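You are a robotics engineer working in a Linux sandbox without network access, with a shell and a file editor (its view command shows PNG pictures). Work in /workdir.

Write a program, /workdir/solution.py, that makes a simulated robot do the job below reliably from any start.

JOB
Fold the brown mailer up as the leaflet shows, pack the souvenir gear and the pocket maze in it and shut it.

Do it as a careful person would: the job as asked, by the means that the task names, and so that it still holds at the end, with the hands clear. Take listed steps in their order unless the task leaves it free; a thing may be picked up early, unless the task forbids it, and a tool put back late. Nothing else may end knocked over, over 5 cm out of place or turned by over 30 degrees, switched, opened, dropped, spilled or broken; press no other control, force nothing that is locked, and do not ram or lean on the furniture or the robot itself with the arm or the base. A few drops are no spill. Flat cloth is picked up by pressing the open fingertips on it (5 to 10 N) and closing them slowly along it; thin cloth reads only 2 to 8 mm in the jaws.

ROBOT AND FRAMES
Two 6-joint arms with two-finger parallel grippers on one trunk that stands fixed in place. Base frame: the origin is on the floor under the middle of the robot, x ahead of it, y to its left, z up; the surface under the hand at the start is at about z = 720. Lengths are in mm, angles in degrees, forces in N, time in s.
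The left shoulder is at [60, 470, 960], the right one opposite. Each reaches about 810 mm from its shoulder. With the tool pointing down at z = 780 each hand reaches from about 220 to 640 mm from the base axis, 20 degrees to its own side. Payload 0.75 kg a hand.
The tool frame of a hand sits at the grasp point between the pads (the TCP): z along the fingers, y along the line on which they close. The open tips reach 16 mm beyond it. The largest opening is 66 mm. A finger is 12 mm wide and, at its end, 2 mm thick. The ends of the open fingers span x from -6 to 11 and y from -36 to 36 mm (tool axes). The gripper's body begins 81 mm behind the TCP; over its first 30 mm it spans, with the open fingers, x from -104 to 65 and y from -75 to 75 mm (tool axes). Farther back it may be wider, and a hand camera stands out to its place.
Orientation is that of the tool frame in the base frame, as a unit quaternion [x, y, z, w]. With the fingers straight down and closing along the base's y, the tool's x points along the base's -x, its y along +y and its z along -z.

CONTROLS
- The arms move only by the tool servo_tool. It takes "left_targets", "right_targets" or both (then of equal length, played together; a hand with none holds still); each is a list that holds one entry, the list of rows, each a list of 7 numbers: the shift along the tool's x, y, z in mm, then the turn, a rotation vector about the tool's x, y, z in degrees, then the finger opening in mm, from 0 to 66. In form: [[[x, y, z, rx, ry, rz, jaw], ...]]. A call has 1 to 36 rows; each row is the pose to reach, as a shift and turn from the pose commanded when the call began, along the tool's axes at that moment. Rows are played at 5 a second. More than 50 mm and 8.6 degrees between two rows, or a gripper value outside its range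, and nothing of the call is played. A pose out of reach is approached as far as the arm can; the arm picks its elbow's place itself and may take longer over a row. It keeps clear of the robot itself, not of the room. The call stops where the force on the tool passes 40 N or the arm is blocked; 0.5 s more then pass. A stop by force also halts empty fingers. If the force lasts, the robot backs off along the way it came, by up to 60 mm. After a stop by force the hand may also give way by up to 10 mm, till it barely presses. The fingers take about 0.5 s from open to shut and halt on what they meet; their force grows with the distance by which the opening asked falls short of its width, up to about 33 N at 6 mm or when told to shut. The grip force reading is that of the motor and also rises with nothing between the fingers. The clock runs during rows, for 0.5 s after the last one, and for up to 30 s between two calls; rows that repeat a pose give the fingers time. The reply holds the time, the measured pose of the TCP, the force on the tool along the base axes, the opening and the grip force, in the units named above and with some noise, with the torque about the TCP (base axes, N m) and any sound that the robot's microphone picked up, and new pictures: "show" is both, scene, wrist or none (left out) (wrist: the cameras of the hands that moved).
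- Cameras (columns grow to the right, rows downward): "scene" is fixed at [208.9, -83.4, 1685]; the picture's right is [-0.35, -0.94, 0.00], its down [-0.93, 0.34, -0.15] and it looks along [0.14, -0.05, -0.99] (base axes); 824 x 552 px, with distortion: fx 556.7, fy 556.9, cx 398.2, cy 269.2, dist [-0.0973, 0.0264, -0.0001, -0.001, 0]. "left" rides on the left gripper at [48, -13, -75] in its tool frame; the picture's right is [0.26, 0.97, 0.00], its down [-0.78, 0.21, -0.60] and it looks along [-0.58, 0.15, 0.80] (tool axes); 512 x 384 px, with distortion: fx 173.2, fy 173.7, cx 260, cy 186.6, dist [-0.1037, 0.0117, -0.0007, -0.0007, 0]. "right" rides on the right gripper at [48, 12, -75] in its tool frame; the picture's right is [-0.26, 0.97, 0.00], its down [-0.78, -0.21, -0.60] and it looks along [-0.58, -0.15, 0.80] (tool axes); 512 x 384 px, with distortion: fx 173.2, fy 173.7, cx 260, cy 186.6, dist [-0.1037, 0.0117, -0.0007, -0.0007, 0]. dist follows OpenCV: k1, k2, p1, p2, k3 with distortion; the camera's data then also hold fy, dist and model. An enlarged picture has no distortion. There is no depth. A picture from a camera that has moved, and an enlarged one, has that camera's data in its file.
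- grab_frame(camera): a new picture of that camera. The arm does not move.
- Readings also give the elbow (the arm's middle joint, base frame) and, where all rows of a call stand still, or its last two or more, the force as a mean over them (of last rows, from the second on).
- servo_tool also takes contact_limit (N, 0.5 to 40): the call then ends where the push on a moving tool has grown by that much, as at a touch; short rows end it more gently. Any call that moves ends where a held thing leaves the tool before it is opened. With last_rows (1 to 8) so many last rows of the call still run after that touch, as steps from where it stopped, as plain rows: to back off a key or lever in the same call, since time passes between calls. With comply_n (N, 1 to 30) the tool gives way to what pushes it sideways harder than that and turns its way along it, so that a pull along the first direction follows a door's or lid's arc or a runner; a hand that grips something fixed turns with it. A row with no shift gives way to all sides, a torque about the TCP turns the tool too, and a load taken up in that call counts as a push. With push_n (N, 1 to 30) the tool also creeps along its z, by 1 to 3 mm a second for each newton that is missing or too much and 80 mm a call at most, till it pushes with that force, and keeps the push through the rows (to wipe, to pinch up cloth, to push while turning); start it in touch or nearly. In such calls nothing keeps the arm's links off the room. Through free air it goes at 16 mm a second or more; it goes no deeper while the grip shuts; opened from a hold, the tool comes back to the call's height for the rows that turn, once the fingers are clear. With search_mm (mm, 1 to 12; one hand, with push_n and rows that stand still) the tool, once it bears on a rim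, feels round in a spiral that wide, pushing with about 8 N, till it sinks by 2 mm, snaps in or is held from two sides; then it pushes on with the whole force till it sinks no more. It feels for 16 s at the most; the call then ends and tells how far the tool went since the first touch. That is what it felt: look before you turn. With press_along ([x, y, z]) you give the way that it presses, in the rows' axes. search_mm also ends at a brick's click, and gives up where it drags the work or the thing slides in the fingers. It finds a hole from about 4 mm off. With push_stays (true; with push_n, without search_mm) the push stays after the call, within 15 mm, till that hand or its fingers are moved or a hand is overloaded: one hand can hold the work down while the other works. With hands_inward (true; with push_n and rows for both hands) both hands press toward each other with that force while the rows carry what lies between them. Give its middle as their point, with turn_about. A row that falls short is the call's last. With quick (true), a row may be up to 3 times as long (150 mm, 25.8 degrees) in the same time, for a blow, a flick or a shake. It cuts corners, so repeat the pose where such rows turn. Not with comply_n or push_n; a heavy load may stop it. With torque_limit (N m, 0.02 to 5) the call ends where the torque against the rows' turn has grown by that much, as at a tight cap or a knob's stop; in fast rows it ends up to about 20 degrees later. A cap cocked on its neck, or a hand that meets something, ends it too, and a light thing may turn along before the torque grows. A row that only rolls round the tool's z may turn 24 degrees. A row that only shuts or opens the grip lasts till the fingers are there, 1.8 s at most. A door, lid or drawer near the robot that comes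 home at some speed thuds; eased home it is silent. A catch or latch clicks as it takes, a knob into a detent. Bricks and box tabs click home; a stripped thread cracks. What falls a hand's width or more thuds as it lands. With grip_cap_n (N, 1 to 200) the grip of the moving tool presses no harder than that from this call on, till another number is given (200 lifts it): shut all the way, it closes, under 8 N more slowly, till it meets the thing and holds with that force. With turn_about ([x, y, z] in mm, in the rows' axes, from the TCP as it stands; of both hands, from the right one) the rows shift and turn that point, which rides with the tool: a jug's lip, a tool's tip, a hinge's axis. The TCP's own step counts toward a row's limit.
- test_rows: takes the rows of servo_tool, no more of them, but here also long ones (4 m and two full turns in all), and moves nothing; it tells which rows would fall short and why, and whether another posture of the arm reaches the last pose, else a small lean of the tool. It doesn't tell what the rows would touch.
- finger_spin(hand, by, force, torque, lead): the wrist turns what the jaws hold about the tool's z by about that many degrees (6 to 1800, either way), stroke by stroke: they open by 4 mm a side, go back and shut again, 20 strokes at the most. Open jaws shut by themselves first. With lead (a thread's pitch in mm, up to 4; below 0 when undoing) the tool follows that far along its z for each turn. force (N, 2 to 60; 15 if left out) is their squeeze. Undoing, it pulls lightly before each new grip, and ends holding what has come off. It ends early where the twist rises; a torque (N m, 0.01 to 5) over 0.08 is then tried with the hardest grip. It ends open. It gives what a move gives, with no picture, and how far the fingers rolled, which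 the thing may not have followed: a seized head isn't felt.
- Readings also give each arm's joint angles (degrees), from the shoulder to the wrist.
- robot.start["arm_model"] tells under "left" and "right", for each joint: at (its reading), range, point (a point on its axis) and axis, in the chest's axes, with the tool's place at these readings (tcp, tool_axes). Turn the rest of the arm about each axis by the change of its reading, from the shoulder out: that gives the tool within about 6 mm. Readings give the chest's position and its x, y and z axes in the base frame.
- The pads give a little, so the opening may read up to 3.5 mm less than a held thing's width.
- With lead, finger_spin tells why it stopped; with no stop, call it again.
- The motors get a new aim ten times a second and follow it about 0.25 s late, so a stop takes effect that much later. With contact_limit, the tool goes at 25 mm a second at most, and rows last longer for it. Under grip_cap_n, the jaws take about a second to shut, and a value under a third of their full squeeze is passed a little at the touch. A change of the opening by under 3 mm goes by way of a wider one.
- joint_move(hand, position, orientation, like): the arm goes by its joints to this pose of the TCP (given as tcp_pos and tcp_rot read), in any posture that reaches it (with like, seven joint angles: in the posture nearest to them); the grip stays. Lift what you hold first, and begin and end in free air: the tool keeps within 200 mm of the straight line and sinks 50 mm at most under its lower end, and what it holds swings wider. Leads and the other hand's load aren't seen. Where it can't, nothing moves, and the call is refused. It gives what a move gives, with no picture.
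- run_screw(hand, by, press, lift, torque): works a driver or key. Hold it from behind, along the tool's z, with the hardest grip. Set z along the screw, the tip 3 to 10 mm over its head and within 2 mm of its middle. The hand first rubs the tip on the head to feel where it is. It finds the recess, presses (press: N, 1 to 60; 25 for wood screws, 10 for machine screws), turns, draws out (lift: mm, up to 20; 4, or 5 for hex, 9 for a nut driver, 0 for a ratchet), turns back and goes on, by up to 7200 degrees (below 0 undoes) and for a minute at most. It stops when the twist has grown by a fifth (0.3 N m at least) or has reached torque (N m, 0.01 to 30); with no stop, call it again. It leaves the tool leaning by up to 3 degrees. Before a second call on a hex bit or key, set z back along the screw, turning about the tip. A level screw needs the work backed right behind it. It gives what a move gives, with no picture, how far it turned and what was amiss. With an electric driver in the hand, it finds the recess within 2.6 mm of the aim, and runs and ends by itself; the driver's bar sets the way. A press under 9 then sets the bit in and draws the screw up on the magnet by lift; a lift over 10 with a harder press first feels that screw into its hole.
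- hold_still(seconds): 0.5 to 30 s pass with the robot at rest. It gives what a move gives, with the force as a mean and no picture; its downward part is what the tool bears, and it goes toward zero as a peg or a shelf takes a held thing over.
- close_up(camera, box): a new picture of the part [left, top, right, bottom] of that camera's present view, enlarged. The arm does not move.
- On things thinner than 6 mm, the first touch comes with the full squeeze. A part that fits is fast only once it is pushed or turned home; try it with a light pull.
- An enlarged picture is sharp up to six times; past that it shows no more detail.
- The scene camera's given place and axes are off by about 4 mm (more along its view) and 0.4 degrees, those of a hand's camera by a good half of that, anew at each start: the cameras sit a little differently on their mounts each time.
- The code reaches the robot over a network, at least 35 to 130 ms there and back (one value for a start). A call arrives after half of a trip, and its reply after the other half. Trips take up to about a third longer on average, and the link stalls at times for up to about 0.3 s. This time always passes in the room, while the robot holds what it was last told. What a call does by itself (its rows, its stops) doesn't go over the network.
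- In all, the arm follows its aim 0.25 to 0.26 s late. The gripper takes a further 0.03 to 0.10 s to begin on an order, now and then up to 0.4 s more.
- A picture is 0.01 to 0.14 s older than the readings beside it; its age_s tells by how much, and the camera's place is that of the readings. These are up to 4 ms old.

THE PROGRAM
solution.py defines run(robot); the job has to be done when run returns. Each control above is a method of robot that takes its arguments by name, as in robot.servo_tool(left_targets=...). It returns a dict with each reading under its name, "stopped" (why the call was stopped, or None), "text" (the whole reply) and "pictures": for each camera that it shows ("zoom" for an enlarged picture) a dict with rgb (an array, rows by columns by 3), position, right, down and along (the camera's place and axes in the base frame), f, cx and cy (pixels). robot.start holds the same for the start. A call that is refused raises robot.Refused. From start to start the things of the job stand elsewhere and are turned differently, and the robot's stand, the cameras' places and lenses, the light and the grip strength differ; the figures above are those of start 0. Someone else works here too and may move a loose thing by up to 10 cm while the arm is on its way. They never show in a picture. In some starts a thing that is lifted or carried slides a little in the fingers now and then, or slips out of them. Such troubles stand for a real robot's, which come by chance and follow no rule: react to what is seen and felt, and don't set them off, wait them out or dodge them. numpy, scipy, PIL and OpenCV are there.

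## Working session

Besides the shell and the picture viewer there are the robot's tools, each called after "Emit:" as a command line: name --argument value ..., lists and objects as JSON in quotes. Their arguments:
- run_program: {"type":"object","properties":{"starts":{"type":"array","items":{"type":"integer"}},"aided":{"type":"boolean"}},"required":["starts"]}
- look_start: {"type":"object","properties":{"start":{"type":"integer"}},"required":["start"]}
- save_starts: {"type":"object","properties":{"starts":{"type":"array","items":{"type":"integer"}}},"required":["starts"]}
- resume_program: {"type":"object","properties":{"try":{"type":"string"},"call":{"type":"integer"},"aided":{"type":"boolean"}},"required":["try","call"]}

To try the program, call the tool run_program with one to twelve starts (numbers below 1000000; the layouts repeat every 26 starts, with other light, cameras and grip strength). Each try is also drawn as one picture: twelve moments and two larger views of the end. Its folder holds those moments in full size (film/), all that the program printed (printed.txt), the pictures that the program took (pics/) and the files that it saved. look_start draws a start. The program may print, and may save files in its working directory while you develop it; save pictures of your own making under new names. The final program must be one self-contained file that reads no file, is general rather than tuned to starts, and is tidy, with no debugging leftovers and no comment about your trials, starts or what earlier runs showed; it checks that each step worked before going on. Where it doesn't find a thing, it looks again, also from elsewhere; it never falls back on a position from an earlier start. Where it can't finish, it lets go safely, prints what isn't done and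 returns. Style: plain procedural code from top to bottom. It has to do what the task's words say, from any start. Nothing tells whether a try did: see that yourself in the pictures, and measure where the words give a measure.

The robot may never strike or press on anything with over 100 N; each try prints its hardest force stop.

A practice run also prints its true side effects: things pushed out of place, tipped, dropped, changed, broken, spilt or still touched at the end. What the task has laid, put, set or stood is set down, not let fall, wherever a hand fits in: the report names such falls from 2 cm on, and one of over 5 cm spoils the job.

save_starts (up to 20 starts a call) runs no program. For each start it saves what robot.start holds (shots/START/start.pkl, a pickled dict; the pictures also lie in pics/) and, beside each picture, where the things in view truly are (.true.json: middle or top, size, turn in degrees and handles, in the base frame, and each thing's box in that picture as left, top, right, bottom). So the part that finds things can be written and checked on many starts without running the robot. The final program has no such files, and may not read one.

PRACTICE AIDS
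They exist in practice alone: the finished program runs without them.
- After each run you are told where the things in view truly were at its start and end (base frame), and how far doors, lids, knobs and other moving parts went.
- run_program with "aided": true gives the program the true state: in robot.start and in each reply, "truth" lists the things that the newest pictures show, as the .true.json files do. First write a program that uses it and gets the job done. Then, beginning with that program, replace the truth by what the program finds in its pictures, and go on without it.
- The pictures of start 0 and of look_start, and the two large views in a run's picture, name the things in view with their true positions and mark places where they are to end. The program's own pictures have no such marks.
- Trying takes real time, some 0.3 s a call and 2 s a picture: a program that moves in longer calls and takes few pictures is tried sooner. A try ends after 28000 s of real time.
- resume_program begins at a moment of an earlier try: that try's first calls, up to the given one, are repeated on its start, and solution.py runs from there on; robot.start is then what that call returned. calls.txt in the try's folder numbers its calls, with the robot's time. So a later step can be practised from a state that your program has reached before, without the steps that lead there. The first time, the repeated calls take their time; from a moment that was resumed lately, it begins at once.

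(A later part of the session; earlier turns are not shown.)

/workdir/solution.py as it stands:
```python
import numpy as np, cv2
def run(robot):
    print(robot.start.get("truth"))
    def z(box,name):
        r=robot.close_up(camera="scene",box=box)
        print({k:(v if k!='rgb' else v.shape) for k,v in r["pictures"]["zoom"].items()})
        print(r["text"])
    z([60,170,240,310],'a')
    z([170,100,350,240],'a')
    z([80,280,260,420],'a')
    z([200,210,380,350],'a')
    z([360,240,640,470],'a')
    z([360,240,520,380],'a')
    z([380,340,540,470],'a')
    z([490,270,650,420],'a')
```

View /workdir/pics/a.png

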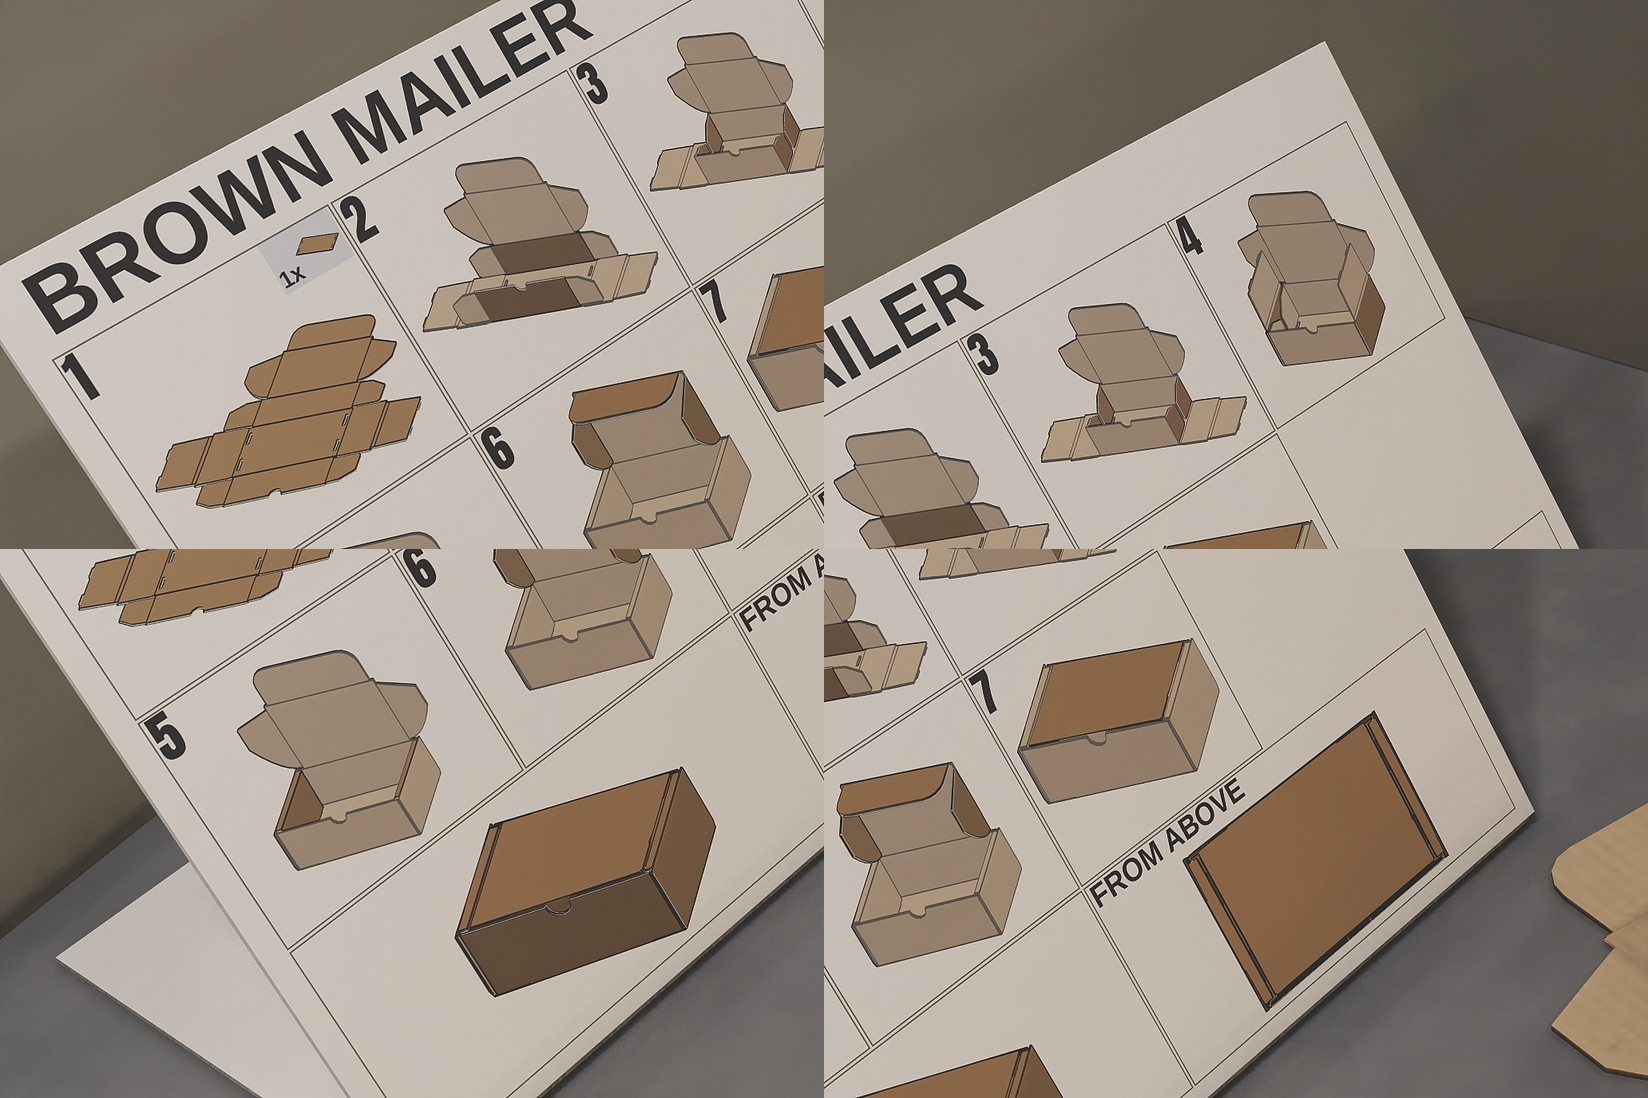

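View /workdir/pics/b.png

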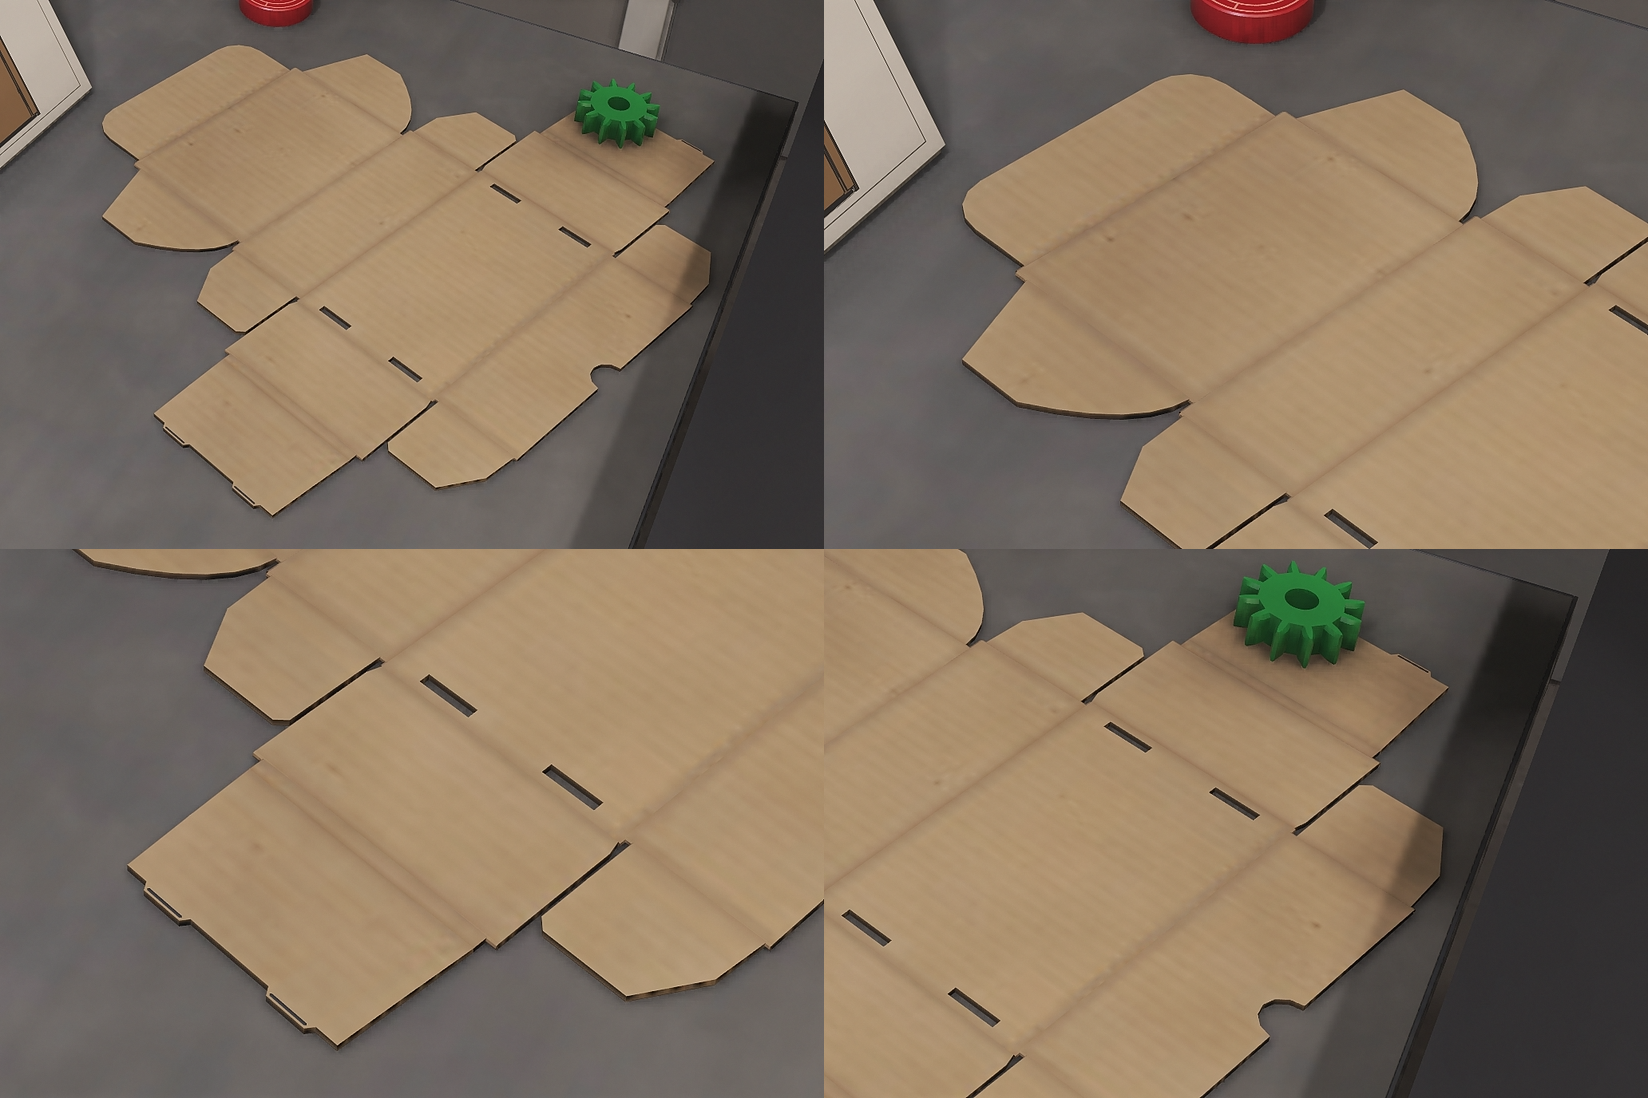

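```bash
cd /workdir; python3 -c "
import pickle,json,cv2,numpy as np,glob,collections
acc=collections.defaultdict(list)
for i in range(26):
  d={}
  for c in ['scene','left','right']:
    t=json.load(open(f'shots/{i}/pics/000_{c}.true.json'))['things']
    d.update({x['name']:x for x in t})
  m=d['brown mailer']; a=np.radians(m['yaw']); 
  ax=[np.array(d[n]['axis'][:2]) for n in d if n=='brown mailer back wall']
  R=np.array([[np.cos(a),-np.sin(a),0],[np.sin(a),np.cos(a),0],[0,0,1]])
  c=np.array(m['centre']);c[2]=720
  print(i,[n for n in d if not n.startswith('brown') and n not in ('souvenir gear','pocket maze')], [np.round(R.T@(np.array(d[n]['centre'])-c)) for n in ('souvenir gear','pocket maze','mailer leaflet') if n in d])
  for n,x in d.items():
    if n.startswith('brown'):
      for k in ('centre','pivot','top'):
        if k in x: acc[n,k].append(R.T@(np.array(x[k])-c))
      if 'handles' in x: acc[n,'h'].append(R.T@(np.array(x['handles'][0])-c))
      if 'axis' in x: acc[n,'axis'].append(R.T@np.array(x['axis']))
for k in sorted(acc): print(k,len(acc[k]),np.round(np.mean(acc[k],0),1))
"; head -c 5000 runs/003_start2/printed.txt
```

```text
0 [] [array([ 176., -123.,    8.]), array([256.,  65.,   8.])]
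1 [] [array([295., -66.,   8.]), array([243.,  83.,   8.])]
2 [] [array([195.,  23.,  11.]), array([124., 280.,   8.])]
3 [] [array([279.,   1.,   8.]), array([308., 120.,   8.])]
4 [] [array([ 128., -126.,   10.]), array([199., 119.,   8.])]
5 [] [array([267., 150.,   8.]), array([ 93., 200.,  11.])]
6 ['mailer leaflet'] [array([167., -97.,   8.]), array([188., 162.,   8.]), array([-27., 389., 133.])]
7 [] [array([288., -29.,   8.]), array([193., 119.,   8.])]
8 [] [array([194.,  95.,   8.]), array([171., 255.,   8.])]
9 [] [array([177., 122.,   8.]), array([ 82., 251.,  10.])]
10 [] [array([276., -89.,   8.]), array([448., -83.,   8.])]
11 [] [array([279.,  42.,   8.]), array([234., 274.,   8.])]
12 [] [array([ 207., -113.,    8.]), array([278.,  26.,   8.])]
13 [] [array([ 268., -118.,    8.]), array([287.,   6.,   8.])]
14 [] [array([280.,  13.,   8.]), array([215., 272.,   8.])]
15 [] [array([ 283., -167.,    8.]), array([367.,  32.,   8.])]
16 [] [array([ 189., -149.,    8.]), array([247., 137.,   8.])]
17 [] [array([273.,  53.,   8.]), array([228., 179.,   8.])]
18 [] [array([199., -60.,  11.]), array([237., 129.,   8.])]
19 [] [array([301., -75.,   8.]), array([278.,  80.,   8.])]
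20 [] [array([264.,  34.,   8.]), array([295., 174.,   8.])]
21 [] [array([163.,  70.,  10.]), array([ 65., 248.,  11.])]
22 [] [array([211., 130.,   8.]), array([ 82., 172.,  11.])]
23 [] [array([215., 100.,   8.]), array([145., 308.,   8.])]
24 [] [array([259., -74.,   8.]), array([242., 106.,   8.])]
25 [] [array([255., 109.,   8.]), array([206., -22.,  11.])]
('brown mailer', 'centre') 26 [0.  0.  1.1]
('brown mailer back wall', 'axis') 26 [1. 0. 0.]
('brown mailer back wall', 'centre') 26 [-0.1 82.2  1.2]
('brown mailer back wall', 'pivot') 26 [-0.  52.4  1.2]
('brown mailer front wall', 'axis') 22 [-1. -0.  0.]
('brown mailer front wall', 'centre') 22 [  0.  -81.6   1.2]
('brown mailer front wall', 'pivot') 22 [ -0.  -52.4   1.1]
('brown mailer inside', 'top') 26 [-0.  4.  3.]
('brown mailer left back ear', 'axis') 24 [-0.  1.  0.]
('brown mailer left back ear', 'centre') 24 [-108.1   80.5    1.2]
('brown mailer left back ear', 'h') 24 [-125.5   76.5    1.2]
('brown mailer left back ear', 'pivot') 24 [-85.1  82.6   1.2]
('brown mailer left front ear', 'axis') 22 [-0.  1.  0.]
('brown mailer left front ear', 'centre') 22 [-107.7  -80.8    1.2]
('brown mailer left front ear', 'h') 22 [-125.2  -76.9    1.3]
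('brown mailer left front ear', 'pivot') 22 [-84.7 -82.8   1.2]
('brown mailer left inner wall', 'axis') 20 [-0.  1.  0.]
('brown mailer left inner wall', 'centre') 20 [-183.2   -0.4    1.2]
('brown mailer left inner wall', 'h') 20 [-204.4   -0.3    1.2]
('brown mailer left inner wall', 'pivot') 20 [-154.2   -0.3    1.2]
('brown mailer left lid wing', 'axis') 15 [-0.  1.  0.]
('brown mailer left lid wing', 'centre') 15 [-98.6 162.7   1.1]
('brown mailer left lid wing', 'h') 15 [-119.4  172.9    1.1]
('brown mailer left lid wing', 'pivot') 15 [-77.4 160.6   1.1]
('brown mailer left outer wall', 'axis') 26 [-0.  1.  0.]
('brown mailer left outer wall', 'centre') 26 [-117.8   -0.     1.2]
('brown mailer left outer wall', 'pivot') 26 [-88.3  -0.2   1.2]
('brown mailer left wall top', 'axis') 25 [-0.  1.  0.]
('brown mailer left wall top', 'centre') 25 [-150.9   -0.3    1.2]
('brown mailer left wall top', 'pivot') 25 [-147.4   -0.2    1.2]
('brown mailer lid', 'axis') 18 [1. 0. 0.]
('brown mailer lid', 'centre') 18 [-1.000e-01  1.626e+02  1.100e+00]
('brown mailer lid', 'pivot') 18 [-1.000e-01  1.114e+02  1.200e+00]
('brown mailer right back ear', 'axis') 23 [ 0. -1.  0.]
('brown mailer right back ear', 'centre') 23 [107.9  80.8   1.1]
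('brown mailer right back ear', 'h') 23 [125.3  76.9   1.1]
('brown mailer right back ear', 'pivot') 23 [84.9 82.8  1.1]
('brown mailer right front ear', 'axis') 13 [ 0. -1.  0.]
('brown mailer right front ear', 'centre') 13 [108.1 -80.4   1.2]
('brown mailer right front ear', 'h') 13 [125.4 -76.7   1.2]
('brown mailer right front ear', 'pivot') 13 [ 85.1 -82.6   1.2]
('brown mailer right inner wall', 'axis') 19 [ 0. -1.  0.]
('brown mailer right inner wall', 'centre') 19 [183.2   0.5   1.3]
('brown mailer right inner wall', 'h') 19 [204.5   0.4   1.3]
('brown mailer right inner wall', 'pivot') 19 [154.1   0.3   1.2]
('brown mailer right lid wing', 'axis') 15 [ 0. -1.  0.]
('brown mailer right lid wing', 'centre') 15 [ 98.5 162.9   1.1]
('brown mailer right lid wing', 'h') 15 [119.  173.3   1.1]
('brown mailer right lid wing', 'pivot') 15 [ 76.8 160.8   1.1]
('brown mailer right outer wall', 'axis') 17 [ 0. -1.  0.]
('brown mailer right outer wall', 'centre') 17 [118.    0.3   1.2]
('brown mailer right outer wall', 'pivot') 17 [88.3  0.   1.2]
('brown mailer right wall top', 'axis') 18 [ 0. -1.  0.]
('brown mailer right wall top', 'centre') 18 [150.9   0.3   1.2]
('brown mailer right wall top', 'pivot') 18 [147.3   0.4   1.2]
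('brown mailer tuck flap', 'axis') 8 [1. 0. 0.]
('brown mailer tuck flap', 'centre') 8 [-2.000e-01  2.391e+02  1.000e+00]
('brown mailer tuck flap', 'h') 8 [-2.000e-01  2.572e+02  1.000e+00]
('brown mailer tuck flap', 'pivot') 8 [ -0. 213.   1.]
[{'name': 'brown mailer', 'centre': [335.0, 81.0, 721.0], 'size': [176.0, 105.0, 3.0], 'yaw': -109.0, 'tilt': 0, 'foot_top_z': [720.0, 723.0]}, {'name': 'souvenir gear', 'centre': [293.0, -111.0, 731.0], 'size': [55.0, 55.0, 17.0], 'yaw': -66.0, 'tilt': 0, 'foot_top_z': [723.0, 740.0]}, {'name': 'brown mailer inside', 'top': [339.0, 79.0, 723.0], 'size': [132.0, 78.0], 'yaw': -109.0}, {'name': 'pocket maze', 'centre': [559.0, -127.0, 728.0], 'size': [56.0, 56.0, 16.0], 'yaw': -70.0, 'tilt': 0, 'foot_top_z': [720.0, 736.0]}, {'name': 'brown mailer right inner wall', 'centre': [276.0, -93.0, 721.0], 'handles': [[269.0, -113.0, 721.0]], 'moves': 'turns', 'axis': [-0.95, 0.32, 0.0], 'pivot': [286.0, -65.0, 721.0], 'now': 0.0, 'shut_open': [90.0, 0.0]}, {'name': 'brown mailer right wall top', 'centre': [287.0, -62.0, 721.0], 'moves': 'turns', 'axis': [-0.95, 0.32, 0.0], 'pivot': [288.0, -59.0, 721.0], 'now': 0.0, 'shut_open': [90.0, 0.0]}, {'name': 'brown mailer front wall', 'centre': [258.0, 107.0, 722.0], 'moves': 'turns', 'axis': [0.32, 0.95, 0.0], 'pivot': [286.0, 98.0, 721.0], 'now': -0.0, 'shut_open': [90.0, 0.0]}, {'name': 'brown mailer left outer wall', 'centre': [373.0, 192.0, 721.0], 'moves': 'turns', 'axis': [0.95, -0.32, 0.0], 'pivot': [364.0, 164.0, 721.0], 'now': 0.0, 'shut_open': [90.0, 0.0]}, {'name': 'brown mailer left front ear', 'centre': [294.0, 209.0, 721.0], 'handles': [[303.0, 224.0, 721.0]], 'moves': 'turns', 'axis': [0.95, -0.32, 0.0], 'pivot': [284.0, 188.0, 721.0], 'now': -0.0, 'shut_open': [90.0, 0.0]}, {'name':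 'brown mailer right back ear', 'centre': [377.0, -47.0, 721.0], 'handles': [[367.0, -63.0, 721.0]], 'moves': 'turns', 'axis': [-0.95, 0.32, 0.0], 'pivot': [386.0, -26.0, 721.0], 'now': -0.0, 'shut_open': [90.0, 0.0]}, {'name': 'brown mailer right outer wall', 'centre': [297.0, -31.0, 721.0], 'moves': 'turns', 'axis': [-0.95, 0.32, 0.0], 'pivot': [307.0, -3.0, 722.0], 'now': -0.0, 'shut_open': [90.0, 0.0]}, {'name': 'brown mailer left wall top', 'centre': [384.0, 223.0, 721.0], 'moves': 'turns', 'axis': [0.95, -0.32, 0.0], 'pivot': [383.0, 220.0, 721.0], 'now': 0.0, 'shut_open': [90.0, 0.0]}, {'name': 'brown mailer back wall', 'centre': [413.0, 54.0, 721.0], 'moves': 'turns', 'axis': [-0.32, -0.95, 0.0], 'pivot': [385.0, 64.0, 721.0], 'now': -0.0, 'shut_open': [90.0, 0.0]}, {'name': 'brown mailer left back ear', 'centre': [446.0, 157.0, 721.0], 'handles': [[448.0, 175.0, 721.0]], 'moves': 'turns', 'axis': [0.95, -0.32, 0.0], 'pivot': [441.0, 134.0, 721.0], 'now': 0.0, 'shut_open': [90.0, 0.0]}, {'name': 'brown mailer left inner wall', 'centre': [394.0, 254.0, 721.0], 'handles': [[401.0, 274.0, 721.0]], 'moves': 'turns', 'axis': [0.95, -0.32, 0.0], 'pivot': [385.0, 227.0, 721.0], 'now': 0.0, 'shut_open': [90.0, 0.0]}, {'name': 'brown mailer right lid wing', 'centre': [458.0, -65.0, 721.0], 'handles': [[461.0, -88.0, 721.0]], 'moves': 'turns', 'axis': [-0.95, 0.32, 0.0], 'pivot': [463.0, -44.0, 721.0], 'now': 0.0, 'shut_open': [90.0, 0.0]}]
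{'position': array([ 156.7,  784.9, 1433.9]), 'right': array([-0.8811, -0.473 ,  0.    ]), 'down': array([-0.291 ,  0.542 , -0.7884]), 'along': array([ 0.3729, -0.6946, -0.6152]), 'f': 2641.4, 'cx': 1380.4, 'cy': 389.2, 'age_s': 0.06, 'rgb': (549, 824, 3)}
3.83 times; it has an f, cx and cy of its own
{'position': array([ 156.7,  784.9, 1433.9]), 'right': array([-0.8811, -0.473 ,  0.    ]), 'down': array([-0.291 ,  0.542 , -0.7884]), 'along': array([ 0.3729, -0.6946, -0.6152]), 'f': 2654.4, 'cx': 951.1, 'cy': 661.8, 'age_s': 0.067, 'rgb': (549, 824, 3)}
3.85 times; it has an f, cx and cy of its own
{'position': array([ 156.7,  784.9, 1433.9]), 'right': array([-0.8811, -0.473 ,  0.    ]), 'down': array([-0.291 ,  0.542 , -0.7884]), 'along': array([ 0.3729, -0.6946, -0.6152]), 'f': 2635.0, 'cx': 1300.1, 'cy': -41.6, 'age_s': 0.1, 'rgb': (549, 824, 3)}
3.83 times; it has an f, cx and cy of its own
{'position': array([ 156.7,  784.9, 1433.9]), 'right': array([-0.8811, -0.473 ,  0.    ]), 'down': array([-0.291 ,  0.542 , -0.7884]), 'along': array([ 0.3729, -0.6946, -0.6152]), 'f': 2680.6, 'cx': 836.4, 'cy': 232.0, 'age_s': 0.097, 'rgb': (549, 824, 3)}
3.89 times; it has an f, cx and cy of its own
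{'position': array([ 156.7,  784.9, 1433.9]), 'right': array([-0.8811, -0.473 ,  0.    ]), 'down': array([-0.291 ,  0.542 , -0.7884]), 'along': array([ 0.3729, -0.6946, -0.6152]), 'f': 1613.2, 'cx': 167.7, 'cy': 69.1, 'age_s': 0.053, 'rgb': (549, 824, 3)}
2.34 times; it has an f, cx and cy of its own
{'position': array([ 156.7,  784.9, 1433.9]), 'right': array([-0.8811, -0.473 ,  0.    ]), 'down': array([-0.291 ,  0.542 , -0.7884]), 'along': array([ 0.3729, -0.6946, -0.6152]), 'f': 2689.0, 'cx': 247.5, 'cy': 114.2, 'age_s': 0.05, 'rgb': (549, 824, 3)}
3.90 times; it has an f, cx and cy of its own
{'position': array([ 156.7,  784.9, 1433.9]), 'right': array([-0.8811, -0.473 ,  0.    ]), 'down': array([-0.291 ,  0.542 , -0.7884]), 'along': array([ 0.3729, -0
```

View /workdir/runs/003_start2/film.png

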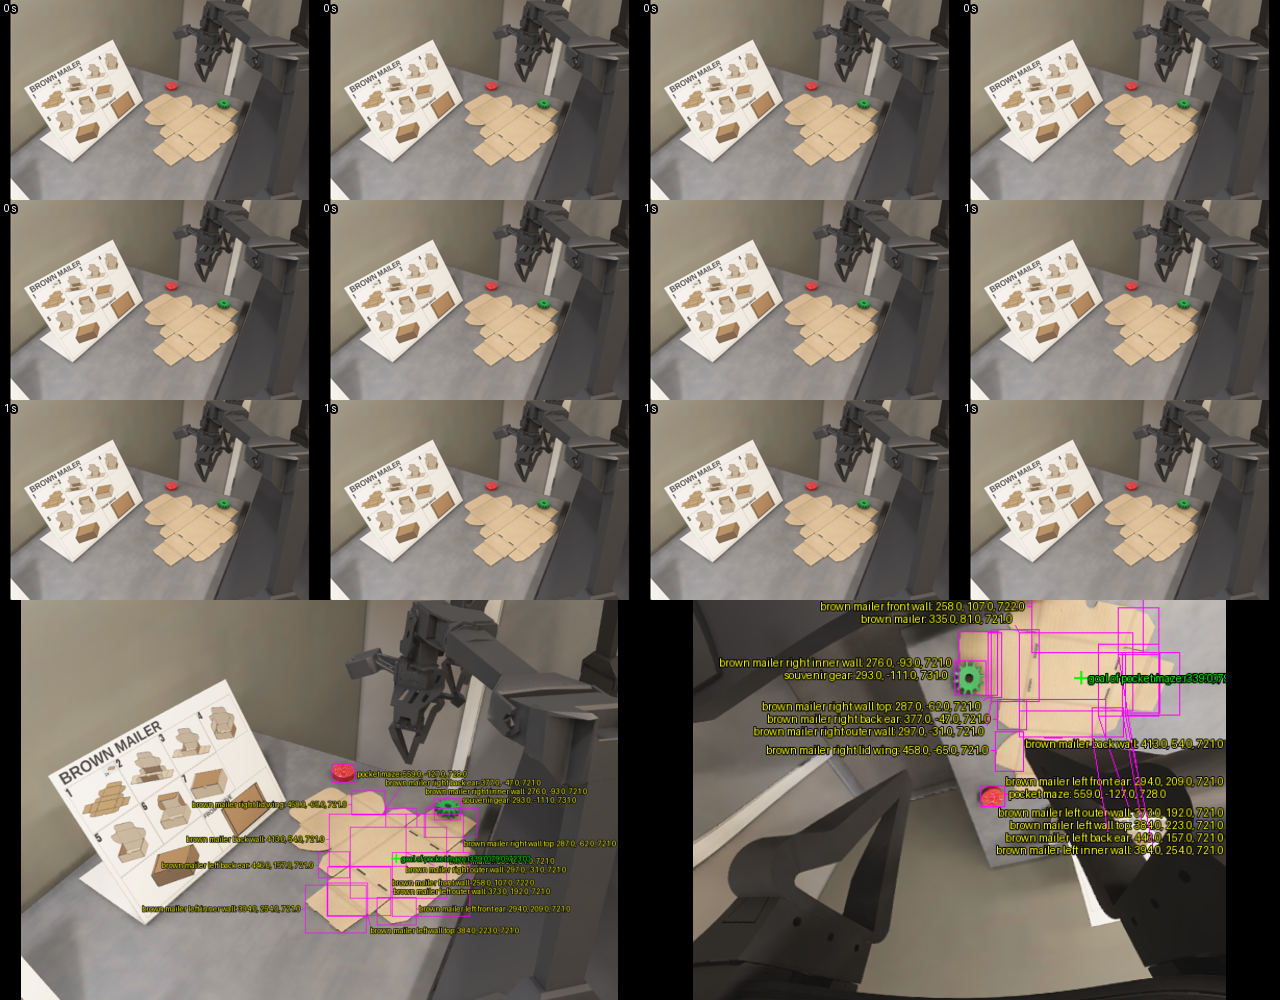

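```bash
mkdir -p /workdir/dev; cd /workdir; cat > dev/u.py <<'EOF'
import pickle,json,cv2,numpy as np,glob,os
def start(i): return pickle.load(open(f'/workdir/shots/{i}/start.pkl','rb'))
def truth(i):
    d={}
    for c in ['scene','left','right']:
        d.update({x['name']:x for x in json.load(open(f'/workdir/shots/{i}/pics/000_{c}.true.json'))['things']})
    return d
def loadpic(path):
    p=json.load(open(path.replace('.png','.json')))
    p={k:(np.array(v) if isinstance(v,list) else v) for k,v in p.items()}
    p['rgb']=cv2.imread(path)[:,:,::-1].copy()
    return p
def proj(p,P):
    P=np.asarray(P,float); d=P-p['position']
    z=d@p['along']; x=d@p['right']/z; y=d@p['down']/z
    if 'dist' in p and p['dist'] is not None:
        k1,k2,p1,p2,k3=p['dist']; r=x*x+y*y; g=1+k1*r+k2*r*r+k3*r**3
        x,y=x*g+2*p1*x*y+p2*(r+2*x*x), y*g+p1*(r+2*y*y)+2*p2*x*y
    o=np.stack([p['cx']+p['f']*x,p['cy']+p.get('fy',p['f'])*y],-1)
    o[z<=0]=-1e4
    return o
def ray(p,uv):
    uv=np.asarray(uv,float).reshape(-1,1,2)
    K=np.array([[p['f'],0,p['cx']],[0,p.get('fy',p['f']),p['cy']],[0,0,1]])
    n=cv2.undistortPointsIter(uv,K,np.array(p.get('dist',np.zeros(5)),float),None,None,(3,50,1e-9)).reshape(-1,2)
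    return n[:,:1]*p['right']+n[:,1:]*p['down']+p['along']
def onz(p,uv,z):
    r=ray(p,uv); return p['position']+r*((z-p['position'][2])/r[:,2:])
def top(p,z,x0,x1,y0,y1,s):
    xs=np.arange(x1,x0,-s); ys=np.arange(y1,y0,-s)
    X,Y=np.meshgrid(xs,ys,indexing='ij')
    uv=proj(p,np.stack([X,Y,np.full_like(X,z)],-1)).astype(np.float32)
    return cv2.remap(p['rgb'],uv[...,0],uv[...,1],cv2.INTER_LINEAR)
def tile(ims,n):
    ims=list(ims)
    h=max(i.shape[0] for i in ims); w=max(i.shape[1] for i in ims)
    ims=[cv2.copyMakeBorder(i,0,h-i.shape[0],0,w-i.shape[1],0) for i in ims]
    while len(ims)%n: ims.append(np.zeros_like(ims[0]))
    return np.vstack([np.hstack(ims[k:k+n]) for k in range(0,len(ims),n)])
EOF
cd dev; python3 -c "
from u import *
ims=[]
for i in range(26):
    p=start(i)['pictures']['scene']
    im=top(p,720.,50,850,-450,650,3.)[:,:,::-1].copy()
    for x in range(100,850,100): cv2.line(im,(0,int((850-x)/3)),(400,int((850-x)/3)),(255,255,0) if x==300 else (120,120,0),1)
    for y in range(-400,650,200): cv2.line(im,(int((650-y)/3),0),(int((650-y)/3),400),(255,255,0) if y==0 else (120,120,0),1)
    cv2.putText(im,str(i),(5,25),0,.9,(0,0,255),2)
    ims.append(im)
cv2.imwrite('../pics/a.png',tile(ims,5))
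"
```

```text
(no output)
```

View /workdir/pics/a.png

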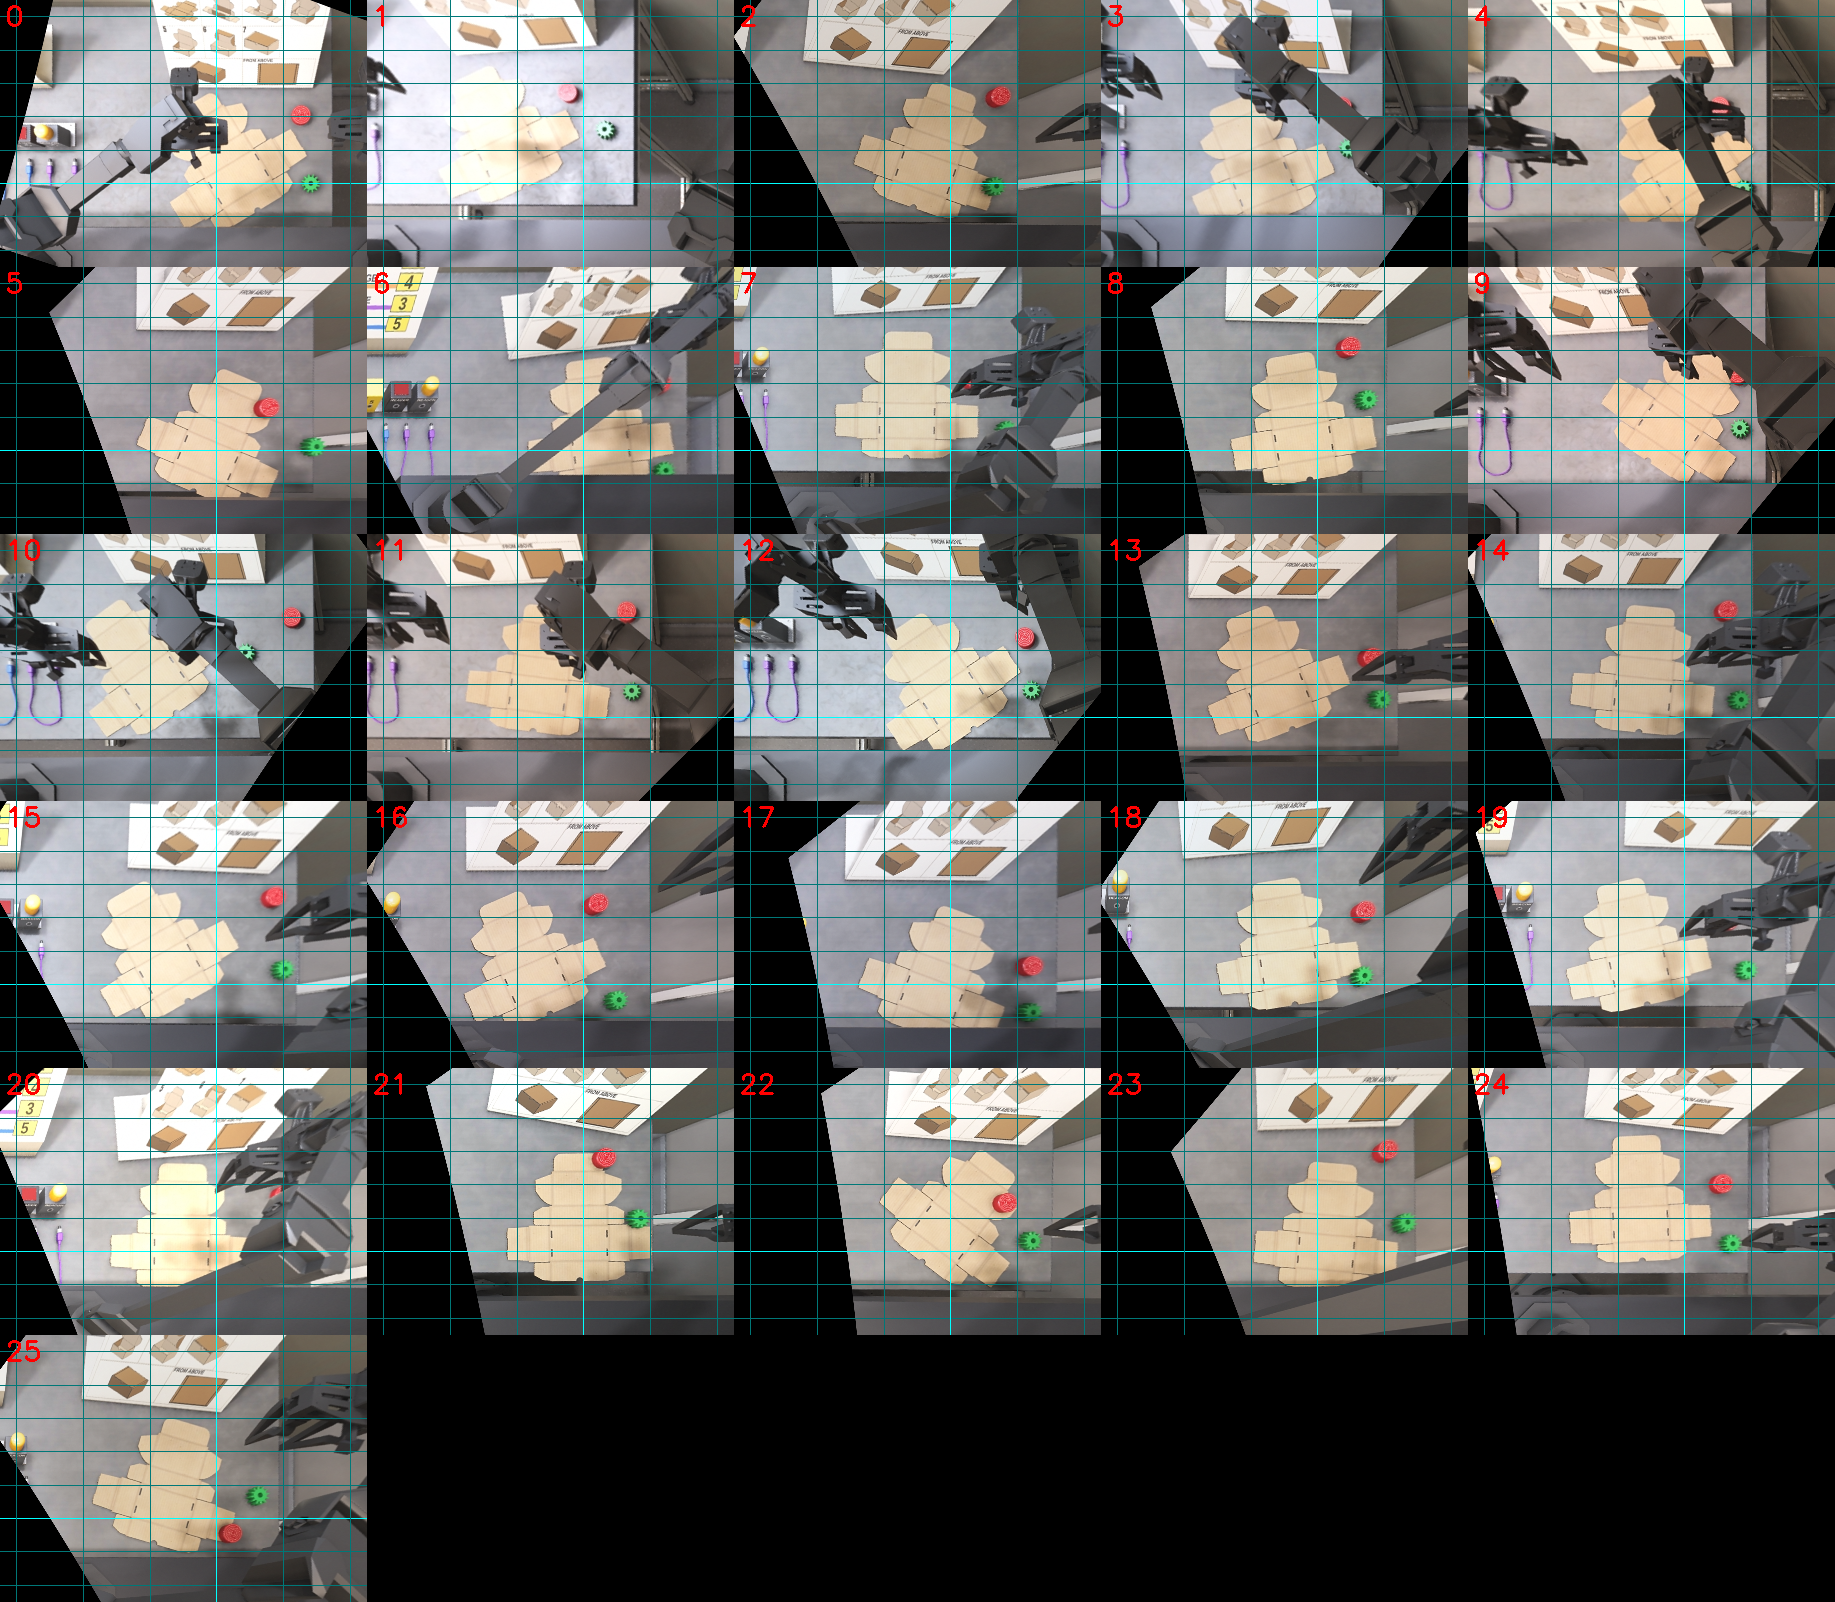

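```bash
cd /workdir; cat > dev/lib0.py <<'EOF'
import numpy as np, cv2, time
from scipy.spatial.transform import Rotation as Rot
np.set_printoptions(precision=1, suppress=True, linewidth=200)
S = {}
def pose(p, R):
    T = np.eye(4); T[:3,:3] = R; T[:3,3] = p; return T
def read(h):
    r = S['r']; return pose(r[h+'_tcp_pos'], Rot.from_quat(r[h+'_tcp_rot']).as_matrix())
def note(r):
    S['r'] = {**S.get('r', {}), **r}; return r
def frame(z, y):
    z = np.array(z, float); z /= np.linalg.norm(z); y = np.array(y, float); y -= z*(y@z); y /= np.linalg.norm(y)
    return np.stack([np.cross(y, z), y, z], 1)
def jm(h, T):
    r = note(S['robot'].joint_move(hand=h, position=[float(v) for v in T[:3,3]], orientation=[float(v) for v in Rot.from_matrix(T[:3,:3]).as_quat()]))
    S['cmd'][h] = T.copy(); return r
def interp(A, B, f):
    return pose(A[:3,3]+(B[:3,3]-A[:3,3])*f, A[:3,:3]@Rot.from_rotvec(Rot.from_matrix(A[:3,:3].T@B[:3,:3]).as_rotvec()*f).as_matrix())
def dist(A, B):
    return np.linalg.norm(A[:3,3]-B[:3,3]), np.degrees(Rot.from_matrix(A[:3,:3].T@B[:3,:3]).magnitude())
def rows(h, Ts, jaws):
    C = np.linalg.inv(S['cmd'][h]); out = []
    for T, j in zip(Ts, jaws):
        D = C@T; out.append([float(v) for v in (*D[:3,3], *Rot.from_matrix(D[:3,:3]).as_rotvec(degrees=True), j)])
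    return out
def go(h, Ts, jaw=None, step=30, hold=0, **kw):
    if isinstance(Ts, np.ndarray): Ts = [Ts]
    if jaw is not None: S['jaw'][h] = jaw
    P = []; A = S['cmd'][h]
    for B in Ts:
        d, a = dist(A, B); n = max(1, int(np.ceil(max(d/step, a/8))))
        P += [interp(A, B, (i+1)/n) for i in range(n)]; A = B
    P += [P[-1]]*hold
    for k in range(0, len(P), 36):
        Q = P[k:k+36]
        r = note(S['robot'].servo_tool(**{h+'_targets': [rows(h, Q, [S['jaw'][h]]*len(Q))]}, **kw))
        S['cmd'][h] = Q[-1].copy()
        if r['stopped']:
            print('STOP', r['stopped']); S['cmd'][h] = read(h); break
    return r
def err(h, tag=''):
    A = read(h); C = S['cmd'][h]
    print(tag, h, 't', S['r']['time'], 'pos', A[:3,3], 'err', A[:3,3]-C[:3,3], 'rot', Rot.from_matrix(A[:3,:3]@C[:3,:3].T).as_rotvec(degrees=True), 'F', S['r'][h+'_contact_force'], 'w', S['r'][h+'_grip_width'], 'q', np.array(S['r'][h+'_joint angles']))
def init(robot):
    S['robot'] = robot; note(robot.start)
    S['cmd'] = {h: read(h) for h in ('left','right')}; S['jaw'] = {h: 66 for h in ('left','right')}
def proj(p,P):
    P=np.asarray(P,float); d=P-p['position']
    z=d@p['along']; x=d@p['right']/z; y=d@p['down']/z
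    if 'dist' in p:
        k1,k2,p1,p2,k3=p['dist']; r=x*x+y*y; g=1+k1*r+k2*r*r+k3*r**3
        x,y=x*g+2*p1*x*y+p2*(r+2*x*x), y*g+p1*(r+2*y*y)+2*p2*x*y
    return np.stack([p['cx']+p['f']*x,p['cy']+p.get('fy',p['f'])*y],-1)
def zoom_at(P, half):
    p = S['scene']; c = proj(p, P); h = half*p['f']/np.linalg.norm(np.array(P)-p['position'])
    return S['robot'].close_up(camera='scene', box=[int(max(0,c[0]-1.5*h)), int(max(0,c[1]-h)), int(min(824,c[0]+1.5*h)), int(min(552,c[1]+h))])
EOF
cat > dev/e1.py <<'EOF'
def run(robot):
    init(robot); S['scene']=robot.start['pictures']['scene']
    D = frame([0,0,-1],[0,1,0])
    r=jm('right', pose([330,-330,950], D)); print(r['text']); err('right')
    r=jm('left', pose([350,150,900], D)); err('left')
    r=go('left', pose([350,50,850], D), show='wrist'); print(r['text']); err('left')
    zoom_at([350,50,920],130)
    for d in ([0,0,-5],[0,0,-5],[0,0,5],[0,0,5],[2,0,0],[2,0,0],[2,0,0],[-2,0,0],[-2,0,0],[-2,0,0],[0,2,0],[0,2,0],[0,2,0],[0,-2,0],[0,-2,0],[0,-2,0]):
        T=S['cmd']['left'].copy(); T[:3,3]+=d; go('left',T); err('left',str(d))
    r=note(robot.hold_still(seconds=1)); err('left')
    go('left', pose([350,50,850], frame([0,0,-1],[1,1,0])), show='wrist'); err('left'); zoom_at([350,50,920],130)
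    go('left', pose([350,50,850], frame([0,0,-1],[1,0,0])), show='wrist'); err('left'); zoom_at([350,50,920],130)
    go('left', pose([350,50,850], frame([0,0,-1],[1,0,0])), jaw=0, hold=3, show='wrist'); err('left'); zoom_at([350,50,880],60)
    go('left', pose([350,50,850], frame([0,0,-1],[0,1,0])), show='wrist'); err('left'); zoom_at([350,50,880],60)
    go('left', pose([350,50,800], frame([0,-1,-1],[0,1,0])), show='wrist'); err('left'); zoom_at([350,100,850],130)
    go('left', pose([350,50,800], frame([0,-1,-1],[1,0,0])), show='wrist'); err('left'); zoom_at([350,100,850],130)
EOF
cat dev/lib0.py dev/e1.py > solution.py
```

```text
(no output)
```

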